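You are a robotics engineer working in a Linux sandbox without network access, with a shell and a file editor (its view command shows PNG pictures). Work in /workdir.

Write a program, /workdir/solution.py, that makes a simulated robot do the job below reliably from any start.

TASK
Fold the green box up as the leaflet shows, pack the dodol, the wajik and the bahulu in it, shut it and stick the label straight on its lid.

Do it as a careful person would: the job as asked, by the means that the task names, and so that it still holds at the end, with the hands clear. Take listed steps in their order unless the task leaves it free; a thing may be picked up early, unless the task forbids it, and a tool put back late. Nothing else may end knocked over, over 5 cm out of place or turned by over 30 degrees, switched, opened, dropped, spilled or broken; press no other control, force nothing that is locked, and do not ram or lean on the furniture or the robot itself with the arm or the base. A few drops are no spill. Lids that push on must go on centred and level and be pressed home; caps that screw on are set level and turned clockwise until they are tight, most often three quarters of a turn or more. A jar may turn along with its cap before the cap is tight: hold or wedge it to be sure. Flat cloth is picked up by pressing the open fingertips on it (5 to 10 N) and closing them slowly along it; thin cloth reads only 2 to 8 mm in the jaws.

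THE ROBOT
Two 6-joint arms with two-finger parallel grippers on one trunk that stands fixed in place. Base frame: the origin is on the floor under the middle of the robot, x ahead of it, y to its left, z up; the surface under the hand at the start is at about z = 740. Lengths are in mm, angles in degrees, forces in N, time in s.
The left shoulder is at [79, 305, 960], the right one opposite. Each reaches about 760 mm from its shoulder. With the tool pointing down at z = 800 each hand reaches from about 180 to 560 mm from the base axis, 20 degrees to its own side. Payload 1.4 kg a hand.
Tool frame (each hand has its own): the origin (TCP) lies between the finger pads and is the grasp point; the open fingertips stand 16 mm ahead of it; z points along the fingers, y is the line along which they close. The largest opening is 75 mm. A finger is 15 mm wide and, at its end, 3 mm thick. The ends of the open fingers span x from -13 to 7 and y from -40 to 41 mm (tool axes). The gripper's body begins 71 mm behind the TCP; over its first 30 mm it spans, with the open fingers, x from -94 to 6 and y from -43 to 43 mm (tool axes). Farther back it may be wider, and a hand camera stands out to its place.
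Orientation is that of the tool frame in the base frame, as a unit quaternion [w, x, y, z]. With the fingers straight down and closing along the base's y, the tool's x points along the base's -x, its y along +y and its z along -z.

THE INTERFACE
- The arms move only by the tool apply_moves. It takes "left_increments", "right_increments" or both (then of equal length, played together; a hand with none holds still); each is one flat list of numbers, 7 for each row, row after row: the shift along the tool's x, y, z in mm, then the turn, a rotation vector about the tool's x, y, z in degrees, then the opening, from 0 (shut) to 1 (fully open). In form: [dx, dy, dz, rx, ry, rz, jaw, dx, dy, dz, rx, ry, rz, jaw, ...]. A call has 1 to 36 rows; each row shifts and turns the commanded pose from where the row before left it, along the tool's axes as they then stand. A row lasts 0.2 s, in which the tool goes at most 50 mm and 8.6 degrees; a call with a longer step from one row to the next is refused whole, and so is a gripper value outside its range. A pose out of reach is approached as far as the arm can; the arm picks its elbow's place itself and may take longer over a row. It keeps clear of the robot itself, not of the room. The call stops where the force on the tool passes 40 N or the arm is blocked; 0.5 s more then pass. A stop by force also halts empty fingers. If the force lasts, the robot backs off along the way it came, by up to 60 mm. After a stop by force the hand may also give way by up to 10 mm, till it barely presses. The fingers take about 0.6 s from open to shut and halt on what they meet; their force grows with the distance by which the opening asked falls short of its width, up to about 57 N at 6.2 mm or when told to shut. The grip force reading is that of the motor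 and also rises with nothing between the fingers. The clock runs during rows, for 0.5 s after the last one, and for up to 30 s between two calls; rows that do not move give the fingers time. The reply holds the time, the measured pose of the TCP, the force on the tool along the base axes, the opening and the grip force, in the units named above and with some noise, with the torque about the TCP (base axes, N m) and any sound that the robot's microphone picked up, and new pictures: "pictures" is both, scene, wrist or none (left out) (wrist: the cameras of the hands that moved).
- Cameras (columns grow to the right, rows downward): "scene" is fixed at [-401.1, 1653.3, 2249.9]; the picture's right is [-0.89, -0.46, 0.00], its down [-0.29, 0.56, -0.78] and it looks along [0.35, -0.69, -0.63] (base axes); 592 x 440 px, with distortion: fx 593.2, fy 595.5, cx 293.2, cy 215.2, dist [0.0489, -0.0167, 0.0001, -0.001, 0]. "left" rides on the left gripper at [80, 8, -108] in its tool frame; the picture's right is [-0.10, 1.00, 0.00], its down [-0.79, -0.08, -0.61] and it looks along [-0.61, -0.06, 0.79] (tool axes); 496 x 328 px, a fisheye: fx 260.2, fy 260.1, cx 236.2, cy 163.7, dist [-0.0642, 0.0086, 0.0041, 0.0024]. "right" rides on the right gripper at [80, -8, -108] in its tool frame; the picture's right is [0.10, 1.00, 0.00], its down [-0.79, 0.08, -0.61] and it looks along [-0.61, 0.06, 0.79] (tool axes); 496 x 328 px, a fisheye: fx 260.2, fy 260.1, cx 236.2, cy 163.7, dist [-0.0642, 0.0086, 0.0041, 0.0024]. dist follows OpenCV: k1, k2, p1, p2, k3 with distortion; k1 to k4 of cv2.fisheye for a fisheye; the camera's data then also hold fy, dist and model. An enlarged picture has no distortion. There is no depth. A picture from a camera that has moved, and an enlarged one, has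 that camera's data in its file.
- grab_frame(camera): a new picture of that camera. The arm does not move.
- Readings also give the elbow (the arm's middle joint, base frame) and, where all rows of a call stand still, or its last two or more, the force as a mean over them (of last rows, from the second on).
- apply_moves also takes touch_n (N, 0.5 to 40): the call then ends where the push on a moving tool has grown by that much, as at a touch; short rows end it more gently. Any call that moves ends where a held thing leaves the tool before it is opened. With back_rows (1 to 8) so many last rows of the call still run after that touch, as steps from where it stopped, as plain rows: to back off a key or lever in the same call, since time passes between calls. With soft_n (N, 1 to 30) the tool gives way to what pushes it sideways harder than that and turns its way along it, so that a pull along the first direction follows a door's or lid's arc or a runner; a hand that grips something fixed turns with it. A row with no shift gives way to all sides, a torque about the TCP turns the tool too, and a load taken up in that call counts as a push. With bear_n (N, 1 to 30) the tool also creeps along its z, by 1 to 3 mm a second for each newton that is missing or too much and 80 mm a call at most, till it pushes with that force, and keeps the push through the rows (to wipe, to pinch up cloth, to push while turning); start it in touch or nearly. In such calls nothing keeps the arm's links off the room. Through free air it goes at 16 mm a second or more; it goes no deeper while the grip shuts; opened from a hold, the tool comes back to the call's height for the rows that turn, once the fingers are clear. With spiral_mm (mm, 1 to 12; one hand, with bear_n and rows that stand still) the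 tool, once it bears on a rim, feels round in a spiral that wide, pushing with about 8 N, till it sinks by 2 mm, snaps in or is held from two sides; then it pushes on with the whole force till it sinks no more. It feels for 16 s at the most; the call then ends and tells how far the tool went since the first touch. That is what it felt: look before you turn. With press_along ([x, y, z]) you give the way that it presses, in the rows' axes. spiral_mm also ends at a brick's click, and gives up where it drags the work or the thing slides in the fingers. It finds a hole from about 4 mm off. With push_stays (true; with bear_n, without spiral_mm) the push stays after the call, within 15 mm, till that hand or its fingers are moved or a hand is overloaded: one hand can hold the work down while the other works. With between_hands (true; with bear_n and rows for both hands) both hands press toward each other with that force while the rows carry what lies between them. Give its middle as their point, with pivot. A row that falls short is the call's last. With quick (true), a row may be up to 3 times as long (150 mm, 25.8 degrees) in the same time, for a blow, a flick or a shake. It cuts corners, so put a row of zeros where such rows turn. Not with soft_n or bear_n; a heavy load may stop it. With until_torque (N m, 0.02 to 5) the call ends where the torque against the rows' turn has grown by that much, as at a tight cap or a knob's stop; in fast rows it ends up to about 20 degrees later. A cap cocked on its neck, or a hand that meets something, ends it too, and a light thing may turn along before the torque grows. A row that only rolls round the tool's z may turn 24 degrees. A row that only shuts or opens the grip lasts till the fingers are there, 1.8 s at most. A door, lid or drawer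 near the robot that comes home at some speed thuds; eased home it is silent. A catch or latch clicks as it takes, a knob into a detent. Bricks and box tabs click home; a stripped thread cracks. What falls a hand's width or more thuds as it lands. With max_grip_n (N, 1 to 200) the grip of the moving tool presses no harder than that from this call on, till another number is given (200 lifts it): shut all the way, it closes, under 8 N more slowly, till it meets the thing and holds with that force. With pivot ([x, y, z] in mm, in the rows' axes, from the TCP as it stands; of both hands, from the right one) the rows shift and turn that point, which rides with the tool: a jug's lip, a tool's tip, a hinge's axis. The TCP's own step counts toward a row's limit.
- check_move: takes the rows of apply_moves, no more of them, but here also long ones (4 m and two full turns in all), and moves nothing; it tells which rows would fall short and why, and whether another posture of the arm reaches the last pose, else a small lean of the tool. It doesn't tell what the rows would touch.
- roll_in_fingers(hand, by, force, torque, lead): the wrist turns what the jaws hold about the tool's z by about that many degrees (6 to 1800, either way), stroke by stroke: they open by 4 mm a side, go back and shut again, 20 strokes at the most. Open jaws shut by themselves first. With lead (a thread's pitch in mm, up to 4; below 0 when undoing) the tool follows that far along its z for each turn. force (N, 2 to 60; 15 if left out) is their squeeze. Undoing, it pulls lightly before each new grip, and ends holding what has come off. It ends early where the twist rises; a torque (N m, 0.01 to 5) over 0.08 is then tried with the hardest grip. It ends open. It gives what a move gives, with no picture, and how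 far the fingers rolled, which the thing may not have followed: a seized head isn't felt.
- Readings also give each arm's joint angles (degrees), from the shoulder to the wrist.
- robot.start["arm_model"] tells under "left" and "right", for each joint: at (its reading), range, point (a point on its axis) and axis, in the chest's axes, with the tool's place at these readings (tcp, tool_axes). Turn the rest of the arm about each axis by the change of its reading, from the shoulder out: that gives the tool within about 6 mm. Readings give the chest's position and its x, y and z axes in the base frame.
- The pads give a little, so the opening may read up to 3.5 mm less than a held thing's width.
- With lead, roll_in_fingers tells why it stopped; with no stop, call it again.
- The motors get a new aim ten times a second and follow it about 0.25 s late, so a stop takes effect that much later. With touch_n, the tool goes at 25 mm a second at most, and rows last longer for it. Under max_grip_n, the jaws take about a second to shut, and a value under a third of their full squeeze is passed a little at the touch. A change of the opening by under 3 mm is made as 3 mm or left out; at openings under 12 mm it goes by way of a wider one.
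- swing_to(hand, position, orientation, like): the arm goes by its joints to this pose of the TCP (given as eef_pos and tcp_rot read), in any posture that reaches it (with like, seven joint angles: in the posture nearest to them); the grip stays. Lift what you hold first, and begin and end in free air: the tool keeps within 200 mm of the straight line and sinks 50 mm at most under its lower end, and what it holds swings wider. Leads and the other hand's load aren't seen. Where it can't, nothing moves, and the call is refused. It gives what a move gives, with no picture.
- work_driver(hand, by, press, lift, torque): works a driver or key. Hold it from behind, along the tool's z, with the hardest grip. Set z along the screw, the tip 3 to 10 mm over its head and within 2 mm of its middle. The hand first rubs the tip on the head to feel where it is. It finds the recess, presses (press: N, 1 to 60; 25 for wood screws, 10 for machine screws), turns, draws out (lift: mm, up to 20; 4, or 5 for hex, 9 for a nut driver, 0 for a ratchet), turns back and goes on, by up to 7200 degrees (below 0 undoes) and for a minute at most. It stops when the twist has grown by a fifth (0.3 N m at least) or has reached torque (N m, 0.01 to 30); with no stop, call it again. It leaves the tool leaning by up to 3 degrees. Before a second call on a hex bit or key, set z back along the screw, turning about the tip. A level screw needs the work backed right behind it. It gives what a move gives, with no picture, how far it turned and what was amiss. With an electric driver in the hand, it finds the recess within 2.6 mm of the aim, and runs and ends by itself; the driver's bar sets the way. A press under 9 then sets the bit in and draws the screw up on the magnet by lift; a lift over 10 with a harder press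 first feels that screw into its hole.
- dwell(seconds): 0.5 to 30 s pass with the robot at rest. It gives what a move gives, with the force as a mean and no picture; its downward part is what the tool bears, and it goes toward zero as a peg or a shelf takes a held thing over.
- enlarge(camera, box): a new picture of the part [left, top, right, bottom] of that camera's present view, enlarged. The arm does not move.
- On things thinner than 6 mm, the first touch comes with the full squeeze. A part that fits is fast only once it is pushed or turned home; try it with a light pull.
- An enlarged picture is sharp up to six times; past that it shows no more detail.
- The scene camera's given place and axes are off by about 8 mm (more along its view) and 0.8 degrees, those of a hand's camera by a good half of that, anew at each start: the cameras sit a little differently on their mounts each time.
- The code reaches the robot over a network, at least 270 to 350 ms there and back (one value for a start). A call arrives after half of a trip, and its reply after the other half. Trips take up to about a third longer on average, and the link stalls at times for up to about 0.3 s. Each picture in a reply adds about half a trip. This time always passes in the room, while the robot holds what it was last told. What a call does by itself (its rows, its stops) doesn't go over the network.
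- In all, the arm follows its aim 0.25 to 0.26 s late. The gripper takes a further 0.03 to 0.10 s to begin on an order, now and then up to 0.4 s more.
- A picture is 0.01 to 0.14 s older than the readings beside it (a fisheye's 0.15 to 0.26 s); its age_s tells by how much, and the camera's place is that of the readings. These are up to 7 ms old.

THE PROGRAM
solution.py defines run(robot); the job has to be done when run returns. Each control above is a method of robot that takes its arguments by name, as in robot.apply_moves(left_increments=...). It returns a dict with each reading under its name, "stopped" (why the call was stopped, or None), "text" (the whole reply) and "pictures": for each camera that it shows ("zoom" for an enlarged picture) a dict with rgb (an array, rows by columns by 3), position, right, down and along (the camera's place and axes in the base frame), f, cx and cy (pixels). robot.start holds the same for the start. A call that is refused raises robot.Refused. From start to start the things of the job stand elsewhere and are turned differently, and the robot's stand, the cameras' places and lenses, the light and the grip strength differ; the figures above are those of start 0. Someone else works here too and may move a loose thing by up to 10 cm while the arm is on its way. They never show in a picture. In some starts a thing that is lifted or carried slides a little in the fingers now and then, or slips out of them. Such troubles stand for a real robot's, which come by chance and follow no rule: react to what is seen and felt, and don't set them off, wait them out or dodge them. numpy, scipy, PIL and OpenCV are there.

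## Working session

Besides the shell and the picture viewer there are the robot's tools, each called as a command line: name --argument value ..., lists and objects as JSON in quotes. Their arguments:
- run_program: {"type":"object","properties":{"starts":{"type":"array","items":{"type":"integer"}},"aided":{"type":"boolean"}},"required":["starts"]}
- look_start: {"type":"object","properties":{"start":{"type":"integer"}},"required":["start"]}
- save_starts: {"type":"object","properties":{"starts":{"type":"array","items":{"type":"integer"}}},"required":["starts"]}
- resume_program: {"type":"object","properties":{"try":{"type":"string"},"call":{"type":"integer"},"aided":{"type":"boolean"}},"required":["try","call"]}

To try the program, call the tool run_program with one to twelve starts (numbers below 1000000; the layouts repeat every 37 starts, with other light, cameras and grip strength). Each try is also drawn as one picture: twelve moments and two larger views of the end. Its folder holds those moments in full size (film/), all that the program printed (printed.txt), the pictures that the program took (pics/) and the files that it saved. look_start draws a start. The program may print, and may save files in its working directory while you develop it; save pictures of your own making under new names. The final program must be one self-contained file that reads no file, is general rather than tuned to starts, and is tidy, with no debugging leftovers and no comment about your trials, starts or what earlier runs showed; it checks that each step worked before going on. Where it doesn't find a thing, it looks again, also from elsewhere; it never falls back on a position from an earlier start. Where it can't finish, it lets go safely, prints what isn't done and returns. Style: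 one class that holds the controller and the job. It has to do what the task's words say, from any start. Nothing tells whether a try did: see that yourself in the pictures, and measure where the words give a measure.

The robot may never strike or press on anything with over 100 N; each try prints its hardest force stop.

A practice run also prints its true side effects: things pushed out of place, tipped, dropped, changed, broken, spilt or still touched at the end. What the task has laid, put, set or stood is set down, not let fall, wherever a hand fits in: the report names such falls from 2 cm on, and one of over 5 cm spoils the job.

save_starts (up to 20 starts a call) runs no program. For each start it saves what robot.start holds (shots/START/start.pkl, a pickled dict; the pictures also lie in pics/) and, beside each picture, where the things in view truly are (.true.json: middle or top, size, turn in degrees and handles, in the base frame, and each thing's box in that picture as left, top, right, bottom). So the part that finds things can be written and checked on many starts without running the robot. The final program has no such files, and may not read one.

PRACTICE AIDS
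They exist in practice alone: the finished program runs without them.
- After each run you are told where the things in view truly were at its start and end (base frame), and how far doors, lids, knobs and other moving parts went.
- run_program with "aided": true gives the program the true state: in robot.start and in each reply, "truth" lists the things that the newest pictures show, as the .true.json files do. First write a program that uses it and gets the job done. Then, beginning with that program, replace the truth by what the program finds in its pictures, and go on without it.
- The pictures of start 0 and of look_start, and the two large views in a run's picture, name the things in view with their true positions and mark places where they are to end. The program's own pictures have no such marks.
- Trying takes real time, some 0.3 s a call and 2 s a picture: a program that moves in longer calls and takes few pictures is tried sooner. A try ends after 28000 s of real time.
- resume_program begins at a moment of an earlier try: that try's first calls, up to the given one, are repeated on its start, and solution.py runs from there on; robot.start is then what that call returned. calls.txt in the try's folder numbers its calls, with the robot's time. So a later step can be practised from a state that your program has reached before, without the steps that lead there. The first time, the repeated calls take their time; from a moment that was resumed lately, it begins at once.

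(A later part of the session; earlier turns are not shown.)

```bash
cd /workdir; cat > e1.py <<'E'
from ed import edit
edit('25_things.py',
 ("        return xs[13 + votes.argmax()] if votes.max() > 40 else xs[0] - 50",
  "        edge = xs[13 + votes.argmax()]\n        return edge if votes.max() > 130 else min(edge, xs[0] - 50, PLATE[1][0] + 15)"),
 ("""            around = np.where(hidden | on_lid, np.nan, around)
""","""            below = eye[0, 3] + (carry(planar(*places.T), np.c_[beyond, 0 * beyond[:, 0]])[..., 0] - eye[0, 3]) * (eye[2, 3] - TABLE) / (eye[2, 3] - middle[2])
            around = np.where(hidden | (below < max(self.table_edge, PLATE[1][0] + 25) + 10) | on_lid, np.nan, around)
"""),
 ("self.table_edge + self.random.uniform(150, 380), self.random.uniform(-480, -200)","self.table_edge + self.random.uniform(80, 380), self.random.uniform(-480, -200)"))
edit('20_vision.py',
 ('range(-3 if name == "lid" else -45, 115, 3)','range(-24, 94, 3) if name == "lid" else range(-45, 115, 3)'),
 ("after.items() if name in self.panels}","after.items() if name in self.unsure}"),
 ("""        self.unsure.update({**dict.fromkeys(disturbed, 7.0), **dict.fromkeys(after, 3.0), **dict.fromkeys(names, 12.0)})
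""","""        doubts = {**dict.fromkeys(disturbed, 7.0), **dict.fromkeys(after, 3.0), **dict.fromkeys(names, 12.0)}
        self.unsure.update({name: doubt for name, doubt in doubts.items() if name in self.unsure})
"""))
edit('10_arm.py',
 ("        self.failures = {}\n","        self.failures = {}\n        self.margins = {}\n        self.slack = 0\n"),
 (("            self.clicks += str(self.reply.get(\"heard\")).count(\"click\")\n            fault =","    def await_jaws"),
  '''            row = self.heed(aims)
            if row is not None:
                done = min(reached[min(row, len(reached) - 1)], count - 1)

    def heed(self, hands):
        """Counts the clicks of the last call and raises what stopped it. If that was only a flap that shifted, returns its row."""
        self.clicks += str(self.reply.get("heard")).count("click")
        fault = self.reply["stopped"] or next((k + str(v) for k, v in self.reply.items() if "out of reach" in k), "")
        if not fault:
            return None
        for h in hands:
            a = self.arms[h]
            a.adrift = a.push.any() or not self.reply["stopped"]
            if self.reply["stopped"]:
                a.told = self.chain(a, self.solve(a, self.read_pose(h))[0] + GIVE * a.push * 0.7)[0]
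        row = re.search(r"row (\\d+).*held thing left", fault)
        if row and not any(self.arms[h].load for h in hands):
            return int(row[1])
        for h in hands:
            self.resync(h)
        raise Snag("the arm stopped: " + fault)

'''),
 ("""        self.reply = self.robot.dwell(seconds=seconds)
        self.clicks += str(self.reply.get("heard")).count("click")
""","""        self.reply = self.robot.dwell(seconds=seconds)
        self.heed([h for h in HANDS if f"{h} hand" in str(self.reply["stopped"])])
"""))
edit('30_plan.py',
 ("for k, slabs in enumerate(s.slabs)], 0) for h in HANDS}","for k, slabs in enumerate(s.slabs)], 0) + self.slack for h in HANDS}"),
 ("gaps[k] = np.minimum(gaps[k], self.gap(balls, {key: slabs[key]}))","gaps[k] = np.minimum(gaps[k], self.gap(balls, {key: slabs[key]}) + self.slack / 2)"),
 ("""        jobs = []
        for h in HANDS:
            found = self.variants(step, h, place, margin, 12)[:12]
""","""        jobs, margin = [], margin + self.margins.get(step.title, 0)
        for h in HANDS:
            found = self.variants(step, h, place, margin, 12)[:12]
"""),
 ("        return min(jobs, key=lambda job: job.cost, default=None)\n\n    def prospects",
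  "        whim = 5 * self.failures.get(step.title, 0)\n        return min(jobs, key=lambda job: job.cost + self.random.uniform(0, whim), default=None)\n\n    def prospects"))
edit('40_fold.py',
 ("""        if not job:
            raise Snag("no step can be done with the box where it is")
        before = dict(self.angles)
        try:
            job.step.run(job)
        except Snag as snag:
            self.recover(snag)
""","""        if not job:
            self.slack, self.margins = min(self.slack + 4, 32), {title: margin // 2 for title, margin in self.margins.items()}
            raise Snag("no step can be done with the box where it is")
        before = dict(self.angles)
        try:
            job.step.run(job)
        except Snag as snag:
            self.recover(snag)
            if "out of reach" in str(snag):
                self.margins[job.step.title] = self.margins.get(job.step.title, 0) + 6
"""),
 ("""            self.failures[job.step.title] = self.failures.get(job.step.title, 0) + 1
""","""            self.failures[job.step.title] = self.failures.get(job.step.title, 0) + 1
        if not hasattr(job, "way"):
            self.slack = 0
"""),
 ("""        self.hold(job)
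        for phase in ("over", "down", "squeeze"):
            self.play(job, phase, max_grip_n=200)
        self.clicks = 0
""","""        self.hold(job)
        self.clicks = 0
        for phase in ("over", "down", "squeeze"):
            self.play(job, phase, max_grip_n=200)
"""),
 ("""            self.angles.update(job.step.home)
""","""            self.angles.update(job.step.home)
            self.unsure = {name: doubt for name, doubt in self.unsure.items() if name not in job.step.home}
"""),
 (("        h, palm = job.hand, job.step.palm\n\n        def press(","        for attempt in range(9):"),
  '''        h, palm, share = job.hand, job.step.palm, 1.0

        def press(jaw, *waits):
            nonlocal share
            for seconds in waits:
                with suppress(Snag):
                    seconds or self.clicks or self.play(job, [palm(0, jaw, SHOVE * share, lag=SHOVE_LAG * share)], quick=True)
                for _ in range(3 * bool(seconds and not self.clicks)):
                    with suppress(Snag):
                        self.play(job, [palm(0, jaw, RIDGE_PRESS * share, lag=LONGEST_LAG * share, rows=4)])
                        self.wait(seconds)
                        break
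                    share = max(share - 0.08, 0.76)

'''),
 ("""            if self.clicks:
                return

    def flap_steps""","""            if self.clicks or (attempt > 3 and self.width(h) > LOOSE + 2):
                return

    def flap_steps"""),
 ("""        panel, rest, peak = self.panels["back"], self.angles["back"], 146
""","""        panel, rest, peak = self.panels["back"], self.angles["back"], 144
"""),
 ("""        step.hold = 18.0
""","""        step.hold = 18.0
        for slabs in step.slabs:
            slabs.update({name: (frame, low - 11 * X, high + 11 * X) for name, (frame, low, high) in slabs.items() if "wing" in name})
"""),
 ("""            angles = {name: a, "back": self.angles["back"] + 6 * cos(a) * (panel.parent == "back" and share is None and not clear)}
""","""            along = (panel.parent == "back" and share is None and not clear) * (90 - self.angles["back"] if name == "lid" else 6 * cos(a))
            angles = {name: a, "back": self.angles["back"] + along}
"""),
 ("""        steps = steps or [step for side in begun or HANDS for step in self.side_steps(side)]
""","""        if not steps and begun and a["back"] < 72 and a["lid"] < 2 and self.failures.get("push lid", 0) < 2:
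            steps = [(0, self.push_step, "lid", 20, 6)] + [(10, *step[1:]) for step in self.side_steps(begun[0])]
        steps = steps or [step for side in begun or HANDS for step in self.side_steps(side)]
"""))
edit('01_const.py',
 ('"tuck": (58.2, (-48, 0, 48)),','"lid": (104.6, (-60, 0, 60)), "tuck": (58.2, (-48, 0, 48)),'))
edit('50_pack.py',
 (("        The other hand steadies the lid by another of its flaps.","        def at(a, share=1.0, clear=0, back=0"),
  '''        The other hand steadies the lid by its tuck.
        """
        panel, rest, lid = self.panels[name], self.angles[name], self.folded()["lid"]
        flip, lean = choices((1, -1), (40, 30, 48, 55, 20))
        x, costs = panel.axis * flip[:, None], abs(lean - 40) / 5
        lean = lean * np.where(x[:, 1] > 0.5, -1, 1)
        turns = spin(panel.axis, -yaw) @ aimed(-panel.way * cos(lean[:, None]) + x * sin(lean[:, None]), x)
        peak = WING_PEAK
        after = self.set_by(rest, peak, FLAP_TIME)

'''),
 ('def squeeze_step(self, name, handle, yaw, peak):','def wing_step(self, name, yaw):'),
 ('One finger sweeps a flap of the upright lid','One finger sweeps a wing of the upright lid'),
 ('(panel.hinge + radius * panel.way + panel.axis * spot[:, None]) * (1, 1, 0)','(panel.hinge + radius * panel.way) * (1, 0, 0) + 178 * Y'),
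 ('f"bend {name} at {yaw} by {handle}"','f"bend {name} at {yaw}"'),
 (('        step.holds, step.after, step.disturbs = dict(over=FLAP_TIME), {name: after}, ["lid", handle]','        return step\n\n    def tuck_step'),
  '''        step.holds, step.after, step.disturbs = dict(over=FLAP_TIME), {name: after}, ["lid", "tuck"]
        ways, _, costs = self.pinch_ways("tuck", (10, -10, 35, -35, 58, -58), (0, 14, -14, 28, -28, 42, -42, 55, -55), self.angles["tuck"], 38, True)
        step.holders, step.hold = self.step("hold", None, costs, ("tuck",), above=ways[:1], on=[dict(ways[1], angles={name: 125})]), 1.0
'''),
 ("        rest = self.set_by(start, peak, FLAP_TIME)\n\n        def at(a):\n            return self.linked(\"tuck\"","        rest = self.set_by(start, peak, TUCK_TIME)\n\n        def at(a):\n            return self.linked(\"tuck\""),
 ('self.fold, costs + (TUCK_PEAK - peak) / 2, ("tuck", "lid")','self.fold, costs, ("tuck", "lid")'),
 ('step.seconds, step.after, step.disturbs = FLAP_TIME, {"tuck": rest}, ["lid"]','step.seconds, step.after, step.disturbs = TUCK_TIME, {"tuck": rest}, ["lid"]'),
 ("tilt = max(np.degrees(np.arctan2(*(rear - front)[:0:-1])), -14)","tilt = np.clip(np.degrees(np.arctan2(*(rear - front)[:0:-1])), -14, 36)"),
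 (("                  for lid in (32, 37, 42, 47, 52, 57, 62, 66)],","            away=[dict(above"),
  '''                  for lid in range(32, 73, 5)],
            home=[on_lid(lid, heel, tilt, jaw, rows=3) for lid, tilt, jaw in ((72, 30, 38), (75, 20, 46), (78, 10, 55), (82, 0, 64))]
            + [on_lid(90, heel - 6, press=3.5, rows=5), to(rows=2)],
            press=[on_lid(90, heel - 6, press=LID_PRESS, rows=4)],
            leave=[on_lid(90, heel - 6, press=0, rows=4), on_lid(90, heel - 6, up=70, press=0)],
'''),
 ("""            if phase in ("near", "over"):
                self.settle(h)
        self.clicks = 0
        if self.where(h)[2, 3] < self.arms[h].goal[2, 3] + 7:
""","""            if phase != "home":
                self.settle(h)
        if self.where(h)[2, 3] < self.arms[h].goal[2, 3] + 3:
"""),
 ("self.wait(2 if self.clicks else FLAP_TIME)","self.wait(FLAP_TIME)"),
 ("point + 9 * Z), force=0 * Z, rows=2), to(pose(turns, point), force=-2 * Z),","point + 14 * Z), force=0 * Z, rows=2), to(pose(turns, point), force=-2 * Z, rows=2),"),
 ("to(pose(turns, point + 9 * Z), force=0 * Z, rows=2)]","to(pose(turns, point + 14 * Z), force=0 * Z, rows=3)]"),
 (('            steps = [(abs(yaw) / 10, self.squeeze_step(side + " wing"','        if a["lid"] > 64'),
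  '''            steps = [(abs(yaw) / 10, self.wing_step(side + " wing", yaw)) for side in HANDS if a[side + " wing"] < 82 for yaw in (0, 18, -18)]
            steps = steps or [(rank, self.tuck_step(peak)) for rank, peak in ((0, 102), (1, 95)) if a["tuck"] < 48]
'''))
edit('01_const.py',
 ("FLAP_TIME, WALL_TIME, TUCK_PEAK, LID_PRESS = 14, 18, 112, 22.0","FLAP_TIME, WALL_TIME, TUCK_TIME, WING_PEAK, LID_PRESS = 14, 18, 24, 153, 22.0"))
E
PYTHONPATH=. python3 e1.py && sed -i '/^TUCK_PEAK = 150/d; s/p.shut_lid, 9)/p.shut_lid, 20)/; s/^LIMIT, STEPS, REPEAT = .*/LIMIT, STEPS, REPEAT = 3600, 150, 4.3/' ex/x2.py && sed -i 's/    return p$/    vars(p).setdefault("margins", {}); vars(p).setdefault("slack", 0)\n    return p/' ex/res.py ckl.py && ./mk.sh x2; grep -n "squeeze_step\|TUCK_PEAK" *.py sim/*.py ex/*.py | grep -v "^e1.py\|^solution" | cut -c1-120; cat sim/s1.py; cat st.sh; cat dr.sh
```

```text
"""s1.py state place stage tries"""
from tr import *
state, place, stage, n = eval(sys.argv[1]), eval(sys.argv[2]), sys.argv[3], int(sys.argv[4])
p, r = fresh(9, state, place, int(os.environ.get('SEED', 0)))
for i, k in enumerate(prog.SWEETS) if stage == 'shut_lid' else ():
    a = r.m.jnt_qposadr[r.m.body(k).jntadr[0]]; P = inv(p.offset) @ p.box @ planar((i - 1) * 54, 3, 0, 12.3); r.d.qpos[a:a + 3] = P[:3, 3] / 1e3; r.d.qpos[a + 3:a + 7] = Rotation.from_matrix(P[:3, :3]).as_quat()[[3, 0, 1, 2]]; p.note(k, p.box @ planar((i - 1) * 54, 3, 0, 0))
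for i in range(n):
    try:
        if getattr(p, stage)(): break
    except Exception: print(traceback.format_exc()[-300:])
    print(os.environ.get('TAG'), p.robot.n, {prog.short(k): (round(p.angles[k]), round(p.now(k))) for k in list(p.panels)[1:] if abs(p.now(k) - state.get(k.replace('left ', '').replace('right ', '').replace(' ', '_'), 0)) > 3})
keep(r)
#!/bin/bash
# st.sh start steps: a short stand-in run of solution.py
cd /workdir; cp solution.py /tmp/keep.py; echo "STEPS = ${2:-3}" >> solution.py; timeout 400 python3 sim/go.py $1; cp /tmp/keep.py solution.py
grep -v '  look' sim/out/run_start$1/out.txt | cut -c1-150 | tail -${3:-6}
#!/bin/bash
# dr.sh "starts" from stop
cd /workdir; python3 -c "print(*$1,sep='\n')" | xargs -P2 -I{} timeout ${T:-240} python3 dry.py "[{}]" $2 $3 > v/dry.txt 2>&1; sort -n v/dry.txt
```

```bash
cd /workdir; awk '/steps.*label/{f=1} f' runs/040_start17/out.txt | sed -E 's/ +/ /g; s/\[ /[/g; s/ (tf|liw|lwt|row|llw|rlw|lbe|lfe|low|riw|rwt|rbe|rfe|fw|bw)=[-0-9.]+//g' | cut -c1-200 | head -24; grep -n "^edge\|thing label" runs/040_start17/out.txt | head -3; grep -B4 "steps.*label" runs/040_start17/out.txt | cut -c1-130; ls runs/040_start17/ck* | sort -V | tail -3
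```

```text
steps 54 label
[671] near t=1971.6 | r tip[317.2 -195.5 88.3] err[-1.1 -1.6 -1.1] F[1. -0.8 1.8] w44.0 g0 B350,40,741,-59,0 l=91.3
[673] on t=1974.0 | r tip[315.9 -176.6 72.6] err[0.6 -3. -2.4] F[-0.3 -0.4 0.3] w44.0 g0 B350,40,741,-59,0 l=91.3
[677] pinch t=1979.1 | r tip[317. -171.5 81.6] err[1.6 2.8 6. ] F[-0.3 -0.5 0.5] w0.3 g55 B350,40,741,-59,0 l=91.3
[678] off t=1983.3 | r tip[318.8 -203.7 160. ] err[-0.8 -0.4 -0. ] F[1.1 -0.2 -1.5] w0.3 g55 B350,40,741,-59,0 l=91.3
=== lay the label by right t=1983.3 cost -60 along [0. 5.7 -8.2] box [342.9 34.4 -58.7] 
 look right [682] hits 107 0.66 misfit 5 place [342.5 32.8 -58.8] lid=88(91)~1.5(90)~2.5(90)~2.5 li=97(100)~3.5(90)~2.5(90)~2.5 0.7s
[683] near t=1993.9 | r tip[4.7 5.7 127.2] err[1.7 -2. -4.5] F[-0.4 0.6 2. ] w0.3 g56 B350,40,741,-59,0 l=91.3
[686] down t=2000.1 | r tip[3.1 -17.9 70.2] err[0.1 1.3 2.1] F[0.3 -2.8 8.8] w0.3 g55 B352,42,741,-59,0 l=91.5
[690] leave t=2010.3 | r tip[1.7 -63. 133.9] err[-1.2 -2. 0. ] F[0.3 0.5 -1.5] w20.2 g0 | l tip[-14. 37.4 65.6] err[1.1 -3.1 1. ] F[-1.8 -0.2 9.7] w0.0 g38 B351,41,741,-59,0 l=91.3
 look right [694] hits 274 0.84 misfit 0 place [341.3 40. -58.8] NEW(90)~2.5(90)~2.5 li=97(100)~3.5(90)~2.5(90)~2.5 0.7s
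=== press the label on by left t=2014.8 cost -33 along [0. -0. -10.] box [341.3 40. -58.8] 
 look left [697] hits 214 0.92 misfit 2 place [341.3 40.2 -59. ](90)~2.5(90)~2.5 li=96(100)~3.5(90)~2.5(90)~2.5 0.2s
[698] near t=2026.8 | l tip[12.1 -3.6 79.1] err[0. -1.2 -2.8] F[-0.7 0.3 0.7] w0.0 g40 B351,41,741,-59,0 l=91.3
[702] press t=2044.5 | l tip[-8.6 -1.8 72. ] err[-1.7 0.5 -3.8] F[1. 0.3 -1.6] w0.0 g40 B344,38,741,-62,0 l=89.9
[703] leave t=2046.4 | l tip[-6.7 -0.1 136. ] err[0.4 2.2 -0.9] F[-0.5 -0.1 -1.2] w0.0 g40 B344,38,741,-62,0 l=89.9
 look left [704] hits 191 0.82 misfit 2 place [337.6 39.6 -61.7] NEW(90)~2.5(90)~2.5 li=96(100)~3.5(90)~2.5(90)~2.5 0.7s
 look left [705] hits 207 0.94 misfit 3 place [336.7 39.2 -62.2] back=87(91)~0.9 lid=88(90)~1.2(90)~2.5(90)~2.5 li=96(100)~3.5(90)~2.5(90)~2.5 0.3s
ALL DONE
[705] end t=2046.4 B344,38,741,-62,0 l=89.9
21:edge 172 offset [-9.1  0.8] -0.09028841893736303 t 89.0
25:   thing label far 999 at [ 379.8 -311.7] -50 off [ 3.1 -0.8] 0.3
321:   thing label far 999 at [ 379.8 -311.7] -50 off [ 3.1 -0.8] 0.3
[663] leave t=1958.4 | l tip[-23.5 -62.  131.4] err[-0.7  2.2 -1.8] F[ 0.3  1.4 -0.8] w74.8 g0 B350,40,741,-59,0 bw=91.2 fw=89.2 l
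[665] away t=1960.8 | l tip[-23.2 -12.5 169.9] err[-0.7 -0.5 -1. ] F[-1.3  0.3 -0.8] w74.8 g0 B350,40,741,-59,0 bw=91.2 fw=89.2 lf
  look left [667] hits 173 0.74 misfit 0 place [342.9  34.4 -58.7] NEW lid=89(91)~1.5 lfe=82(90)~2.5 lbe=83(90)~2.5 li=97(100)~3.5
SHUT FAILED Snag('shut')
steps 54 label
runs/040_start17/ck52_call627.pkl
runs/040_start17/ck53_call646.pkl
runs/040_start17/ck54_call667.pkl
```

```bash
cd /workdir; cat an22.py; cat > t1.py <<'E'
from vw import *
p,V=load('runs/040_start17')
for v in V:
    if v['n'] in (667,682,694,697,704):
        view=setup(p,v); T=v['truth']['green box']; true=p.offset@planar(*T['centre'][:2],T['yaw']); o=[]
        for spread,re in (((3,1,.5,2),(6,4,3,2,2)),((15,4,.7,3),(20,16,12,8,5,3,2,2))):
          for place,ang in ((p.box,v['guesses'][0]),(true,true_angles(p,v))):
            f=p.fit_box(view,inv(place)@p.eye(view),ang,spread,re); d=inv(true)@p.eye(view)@inv(f.eye); o.append(f'{d[:3,3]} sh{f.share:.2f} sc{f.score:.0f} st{f.stray}')
        print(v['n'],*o,sep=' | ')
E
python3 t1.py
```

```text
from vw import *
out=[]
for run in sys.argv[1:]:
    p,V=load('runs/'+run)
    for i,v in enumerate(V[20:-1],20):
        if not v['fit']: continue
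        view=setup(p,v); T=true_angles(p,v); t=time.time(); p.packed={"a":np.eye(4)} if "037" in run and v["n"]>392 else {}
        # the fitted angles are the next look's priors unless a step came between: refit
        p.looks=[SimpleNamespace(hand=h) for h in HANDS for _ in range(6)]; p.remember=lambda *a:None
        f=p.look(v['h'],view,v['guesses'])
        if not f: continue
        bad={n:(round(f.angles[n]),round(T[n])) for n in T if 'top' not in n and 'inner' not in n and abs(f.angles[n]-T[n])>10}
        for h in HANDS:
            a,b=(d[h+' inner']+d[h+' top'] for d in (f.angles,T))
            if abs(a-b)>12: bad[h+' inner']=(round(a),round(b))
        s=p.stray(view,f.eye,f.angles); out.append(s)
        bad={k:x for k,x in bad.items() if f.doubt[k]<4 and len(f.seen[k])>5}
        if bad or s>25: print(run[4:],v['n'],'stray',s,'score %.0f share %.2f'%(f.score,f.share),'%.1fs'%(time.time()-t),{''.join(w[0] for w in k.split()) if ' ' in k else k:x+(round(f.doubt[k]),) for k,x in bad.items()},flush=True)
print(np.percentile(out,[25,50,75,90,95]))
667 | [-2.3  6.6 -0.2] sh0.72 sc112 st2 | [-2.4 -1.6 -0.4] sh0.88 sc181 st0 | [ 6.  -1.5  0.3] sh0.74 sc130 st2 | [ 6.2 -1.1  0.6] sh0.74 sc121 st3
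682 | [ 9.1 -3.8  0.7] sh0.65 sc65 st1 | [-0.1 -3.4 -0.3] sh0.90 sc138 st1 | [10.  -3.6  0.4] sh0.66 sc68 st1 | [11.2 -3.6  0.2] sh0.66 sc69 st1
694 | [ 0.5 -1.2  0.2] sh0.84 sc210 st38 | [ 0.6 -1.2 -0.6] sh0.85 sc183 st38 | [ 0.4 -1.2 -0.1] sh0.85 sc186 st38 | [ 0.5 -1.2 -0.7] sh0.85 sc185 st38
697 | [ 0.5 -1.   0.8] sh0.92 sc171 st44 | [ 0.5 -1.5  0.9] sh0.93 sc173 st43 | [ 8.8 -1.4  0.8] sh0.75 sc94 st54 | [ 0.6 -1.5  1. ] sh0.92 sc171 st43
704 | [0.  2.8 1.2] sh0.82 sc141 st29 | [-0.4 -0.4  0.7] sh0.98 sc197 st24 | [7.9 1.9 1.7] sh0.70 sc81 st36 | [7.9 0.6 1.4] sh0.71 sc78 st37
```

```bash
cd /workdir; cat > e1.py <<'E'
from ed import edit
edit('20_vision.py',
 ("            eye=eye, angles=angles, stray=stray, doubt","            eye=eye, guess=guess, angles=angles, stray=stray, doubt"),
 ("""        fit = max(fits, key=lambda fit: fit.score, default=None)
        for name, doubt""","""        fit = max(fits, key=lambda fit: fit.score, default=None)
        if fit and known and 0.45 < fit.share < 0.87 and self.angles["back"] > 40:
            fits = [self.fit_box(view, shift(aside) @ fit.eye, fit.guess, (3, 1, 0.5, 2), fine[1:]) for aside in (7 * X, -7 * X, 6 * Y, -6 * Y)]
            fit = max(fit, *fits, key=lambda fit: fit.score)
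        for name, doubt"""))
edit('40_fold.py',
 ("""        step.home = {outer: 90, side + " top": 81, name: 99, **dict.fromkeys(step.disturbs, 88)}""",
  """        step.home = {outer: 90, side + " top": 80, name: 100, **dict.fromkeys(step.disturbs[2:], 90)}"""),
 ("            self.angles.update(job.step.home)\n","            self.angles.update(job.step.home, front=88, back=88)\n"))
E
cat > an25.py <<'E'
from vw import *
out=[]
for run in sys.argv[1:]:
    p,V=load('runs/'+run)
    for i,v in enumerate(V[20:-1],20):
        view=setup(p,v); T=true_angles(p,v); t=time.time()
        if 'green box' not in v['truth'] or T['back']<40: continue
        for h in HANDS:
            if T[h+' inner']+T[h+' top']>175:
                for n,a in ((' outer',90),(' top',80),(' inner',100),(' front ear',90),(' back ear',90)): p.angles[h+n]=a; p.unsure.pop(h+n)
        G=[{k:x for k,x in g.items() if k in p.unsure} for g in v['guesses']]
        p.looks=[SimpleNamespace(hand=h) for h in HANDS for _ in range(6)]; p.remember=lambda *a:None
        f=p.look(v['h'],view,G)
        if not f: print(run[4:],v['n'],'NONE',end='; '); continue
        B=v['truth']['green box']; d=inv(p.offset@planar(*B['centre'][:2],B['yaw']))@p.eye(view)@inv(f.eye); e=norm(d[:2,3])
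        bad={n[:9]:(round(f.angles[n]),round(T[n])) for n in f.angles if 'top' not in n and 'inner' not in n and abs(f.angles[n]-T[n])>12 and f.doubt[n]<4 and len(f.seen[n])>5}
        out.append((e,f.share,time.time()-t))
        if e>5.5 or bad: print(run[4:],v['n'],d[:2,3].round(),'%.2f'%f.share,bad or '',end='; ',flush=True)
print('\n',len(out),np.percentile(out,[25,50,75,90,95],axis=0).T.round(2).tolist())
E
R="040_start17 040_start25 040_start12 040_start20"; cp -r src /tmp/src_a; PYTHONPATH=. python3 e1.py; (timeout 550 python3 an25.py $R > v/b.txt 2>&1 &) ; sed 's#/workdir/src/#/tmp/src_a/#' vw.py > /tmp/vw.py; cp an25.py /tmp/; timeout 550 python3 /tmp/an25.py $R; sleep 20; cat v/b.txt
```

```text
start17 292 [-1. -2.] 0.67 {'left back': (75, 90)}; start17 370 [-0. -0.] 0.69 {'right fro': (71, 84), 'right out': (45, 89)}; start17 494 NONE; start17 605 [-1. 18.] 0.67 {'tuck': (62, 76)}; start17 607 [ 2. 14.] 0.73 {'tuck': (63, 76)}; start17 623 NONE; start17 646 [-8. -0.] 0.70 ; start17 667 [ 6. -1.] 0.75 ; start17 682 [ 8. -4.] 0.64 ; start25 210 [-5.  1.] 0.77 {'front': (81, 100)}; start25 213 [-6. -5.] 0.64 ; start25 335 [1. 0.] 0.80 {'right bac': (76, 90), 'right out': (49, 90)}; start25 488 NONE; start25 629 NONE; start12 144 NONE; start12 149 NONE; start12 229 [-2.  1.] 0.78 {'left oute': (27, 50)}; start12 306 NONE; start20 128 NONE; start20 140 NONE; start20 152 NONE; start20 155 NONE; start20 157 [ 1. -1.] 0.93 {'tuck': (6, -49)}; start20 173 [-0. -1.] 0.63 {'left wing': (0, -42)}; start20 177 [ 1. -4.] 0.66 {'left wing': (0, -42)}; start20 180 NONE; start20 190 [ 3. -2.] 0.81 {'left back': (-20, 0)}; start20 193 NONE; start20 227 [-1.  0.] 0.63 {'left back': (66, 2)}; start20 250 [-2. -1.] 0.81 {'left fron': (27, 1)}; start20 252 [ 1. -2.] 0.61 {'left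 fron': (27, 1)}; start20 257 [ 1. -1.] 0.55 {'left fron': (27, 1)}; start20 259 [-1. -1.] 0.86 {'left fron': (25, 1)}; start20 269 [-2. -1.] 0.80 {'left fron': (24, 1)}; start20 271 [-2. -4.] 0.81 {'left fron': (25, 1)}; start20 280 [-1. -2.] 0.80 {'left fron': (26, 1)}; start20 282 [-0. -2.] 0.58 {'left fron': (26, 1)}; start20 287 [-0.  6.] 0.46 ; start20 331 [1. 1.] 0.54 {'right bac': (72, 127)}; 
 271 [[1.28, 2.06, 2.69, 3.57, 4.52], [0.66, 0.71, 0.79, 0.84, 0.88], [0.05, 0.13, 0.41, 1.1, 1.84]]
start17 292 [-1. -2.] 0.70 {'left back': (75, 90)}; start17 370 [ 0. -0.] 0.72 {'right fro': (71, 84), 'right out': (46, 89)}; start17 494 NONE; start17 605 [-1. 18.] 0.67 {'tuck': (62, 76)}; start17 607 [ 6. 11.] 0.77 ; start17 623 NONE; start17 646 [-12.  -7.] 0.76 ; start17 648 [-2. -8.] 0.71 ; start17 667 [ 6. -1.] 0.75 ; start25 210 [-5.  2.] 0.79 {'front': (80, 100)}; start25 213 [-6. -6.] 0.73 ; start25 335 [1. 0.] 0.80 {'right bac': (76, 90), 'right out': (49, 90)}; start25 488 NONE; start25 629 NONE; start12 144 NONE; start12 149 NONE; start12 306 NONE; start20 128 NONE; start20 140 NONE; start20 152 NONE; start20 155 NONE; start20 157 [ 1. -1.] 0.95 {'tuck': (-9, -49)}; start20 173 [-0. -1.] 0.63 {'left wing': (0, -42)}; start20 177 [-1. -5.] 0.58 {'left wing': (0, -42)}; start20 180 NONE; start20 190 [ 3. -2.] 0.81 {'left back': (-20, 0)}; start20 240 [-1. -4.] 0.88 {'left fron': (21, 1)}; start20 250 [-2. -1.] 0.80 {'left fron': (27, 1)}; start20 252 [ 1. -2.] 0.61 {'left fron': (27, 1)}; start20 257 [ 1. -1.] 0.57 {'left fron': (21, 1)}; start20 259 [-0. -2.] 0.90 {'left fron': (24, 1)}; start20 269 [-2. -1.] 0.83 {'left fron': (24, 1)}; start20 271 [-2. -4.] 0.83 {'left fron': (24, 1)}; start20 280 [-1. -2.] 0.80 {'left fron': (26, 1)}; start20 282 [-0. -2.] 0.58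 {'left fron': (26, 1)}; start20 287 [0. 6.] 0.46 ; start20 331 [2. 1.] 0.58 {'right bac': (72, 127)}; 
```

```bash
cd /workdir; tail -2 v/b.txt | tail -1; cat > t1.py <<'E'
from vw import *
p,V=load('runs/040_start17'); ims=[]
for v in V:
    if v['n'] in (605,667):
        view=setup(p,v); T=v['truth']['green box']; true=p.offset@planar(*T['centre'][:2],T['yaw']); A=true_angles(p,v)
        for h in HANDS:
            for n,a in ((' outer',90),(' top',80),(' inner',100),(' front ear',90),(' back ear',90)): p.angles[h+n]=a; p.unsure.pop(h+n); A[h+n]=a
        p.looks=[SimpleNamespace(hand=h) for h in HANDS for _ in range(6)]; p.remember=lambda *a:None
        f=p.look(v['h'],view,v['guesses']); g=p.fit_box(view,inv(true)@p.eye(view),A,(3,1,.5,2),(4,3,2,2))
        print(v['n'],v['guesses'],[(round(x.score),round(x.share,2),x.stray,{k:round(a) for k,a in x.angles.items()}) for x in (f,g)],{k:round(A[k]) for k in f.angles}, v['unsure']['lid'],v['unsure']['tuck'])
        ims+=[draw(p,view,x.eye,x.angles)[:500,100:900] for x in (f,g)]
save('a',ims,2)
E
python3 t1.py
```

```text
 272 [[1.33, 2.07, 2.65, 3.53, 4.4], [0.67, 0.72, 0.8, 0.86, 0.89], [0.16, 0.23, 0.51, 1.16, 1.76]]
605 [{'lid': np.float64(90.0)}, {'lid': np.float64(-0.8141285765427317)}, {'lid': 15, 'tuck': np.float64(77.72762003012575)}, {'lid': 30, 'tuck': np.float64(77.72762003012575)}, {'lid': 46, 'tuck': np.float64(77.72762003012575)}, {'lid': 66, 'tuck': 106.8}, {'lid': 78, 'tuck': 98.4}] [(62, np.float64(0.67), np.int64(10), {'front': 91, 'back': 90, 'lid': 18, 'tuck': 62, 'left wing': 83, 'right wing': 87}), (176, np.float64(0.95), np.int64(0), {'front': 91, 'back': 89, 'lid': 11, 'tuck': 76, 'left wing': 87, 'right wing': 89})] {'front': 91, 'back': 89, 'lid': 11, 'tuck': 76, 'left wing': 87, 'right wing':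 89} 12.0 7.0
667 [{'lid': np.float64(90.0)}, {'lid': np.float64(38.652197001016596)}, {'lid': 15, 'tuck': np.float64(85.03452442070609)}, {'lid': 30, 'tuck': np.float64(85.03452442070609)}, {'lid': 46, 'tuck': np.float64(85.03452442070609)}, {'lid': 66, 'tuck': 106.8}, {'lid': 78, 'tuck': 98.4}] [(127, np.float64(0.75), np.int64(3), {'front': 89, 'back': 92, 'lid': 89, 'tuck': 98, 'left wing': 88, 'right wing': 87}), (182, np.float64(0.89), np.int64(0), {'front': 89, 'back': 91, 'lid': 90, 'tuck': 88, 'left wing': 89, 'right wing': 89})] {'front': 89, 'back': 91, 'lid': 91, 'tuck': 88, 'left wing': 89, 'right wing': 89} 12.0 7.0
```

View /workdir/v/a.png

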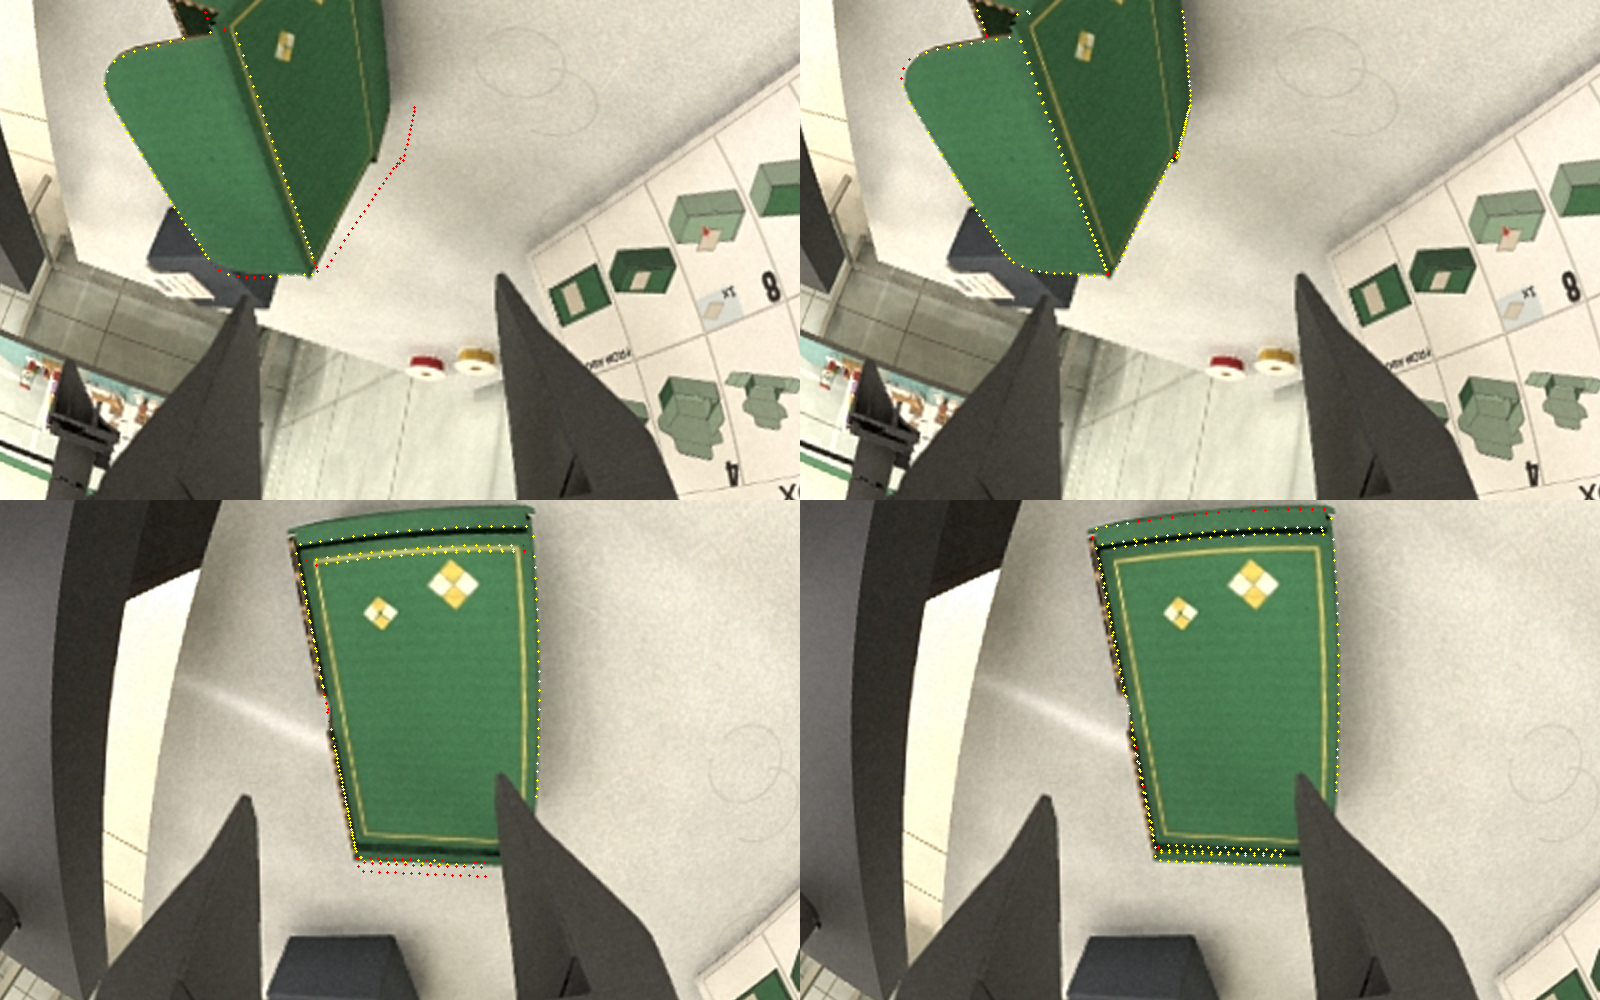

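```bash
cd /workdir; ls; wc -l src/*; cat mk.sh; cat st.sh; cat dr.sh
```

```text
an1.py
an10.py
an11.py
an12.py
an2.py
an20.py
an21.py
an22.py
an23.py
an24.py
an25.py
an3.py
an4.py
an5.py
an6.py
an7.py
an8.py
an9.py
an9.txt
bgdry.sh
blk.py
cal9.pkl
ck.sh
ckl.py
cl.sh
diag.py
dr.sh
dry.py
e1.py
e10.py
e11.py
e2.py
e3.py
e4.py
e5.py
e6.py
e7.py
e8.py
e9.py
ed.py
ex
feas.py
lay.py
lib0.py
lib1.py
m1.py
m2.py
m3.py
m4.py
m5.py
m6.py
m6b.py
m7.py
m8.py
many.sh
maps.py
maps2.py
mk.sh
mont.py
pics
pst.py
runs
sh.sh
shots
sim
sm.sh
smoke.py
solution.py
sq.sh
src
src_027
src_040
src_old026
src_pre_e2
st.sh
start0
stat.py
t1.py
t2.py
t3.py
t4.py
t5.py
t6.py
t7.py
t8.py
tl.sh
v
vis0.py
vw.py
why.py
   157 src/00_head.py
   121 src/01_const.py
   263 src/10_arm.py
   168 src/15_room.py
   452 src/20_vision.py
   173 src/25_things.py
   290 src/30_plan.py
   486 src/40_fold.py
   434 src/50_pack.py
    61 src/60_work.py
     4 src/99_run.py
  2609 total
#!/bin/bash
# mk.sh [experiment]: builds solution.py
cd /workdir
if [ -z "$1" ]; then cat src/*.py > solution.py; elif [ $1 = x2 ]; then cat src/[0-8]*.py ex/dev.py ex/x2.py ex/res.py > solution.py; else cat src/[0-8]*.py ex/dev.py ex/x2.py ex/res.py ex/$1.py > solution.py; fi
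python3 -m pyflakes solution.py 2>/dev/null; python3 -c "import ast;ast.parse(open('solution.py').read())"
#!/bin/bash
# st.sh start steps: a short stand-in run of solution.py
cd /workdir; cp solution.py /tmp/keep.py; echo "STEPS = ${2:-3}" >> solution.py; timeout 400 python3 sim/go.py $1; cp /tmp/keep.py solution.py
grep -v '  look' sim/out/run_start$1/out.txt | cut -c1-150 | tail -${3:-6}
#!/bin/bash
# dr.sh "starts" from stop
cd /workdir; python3 -c "print(*$1,sep='\n')" | xargs -P2 -I{} timeout ${T:-240} python3 dry.py "[{}]" $2 $3 > v/dry.txt 2>&1; sort -n v/dry.txt
```

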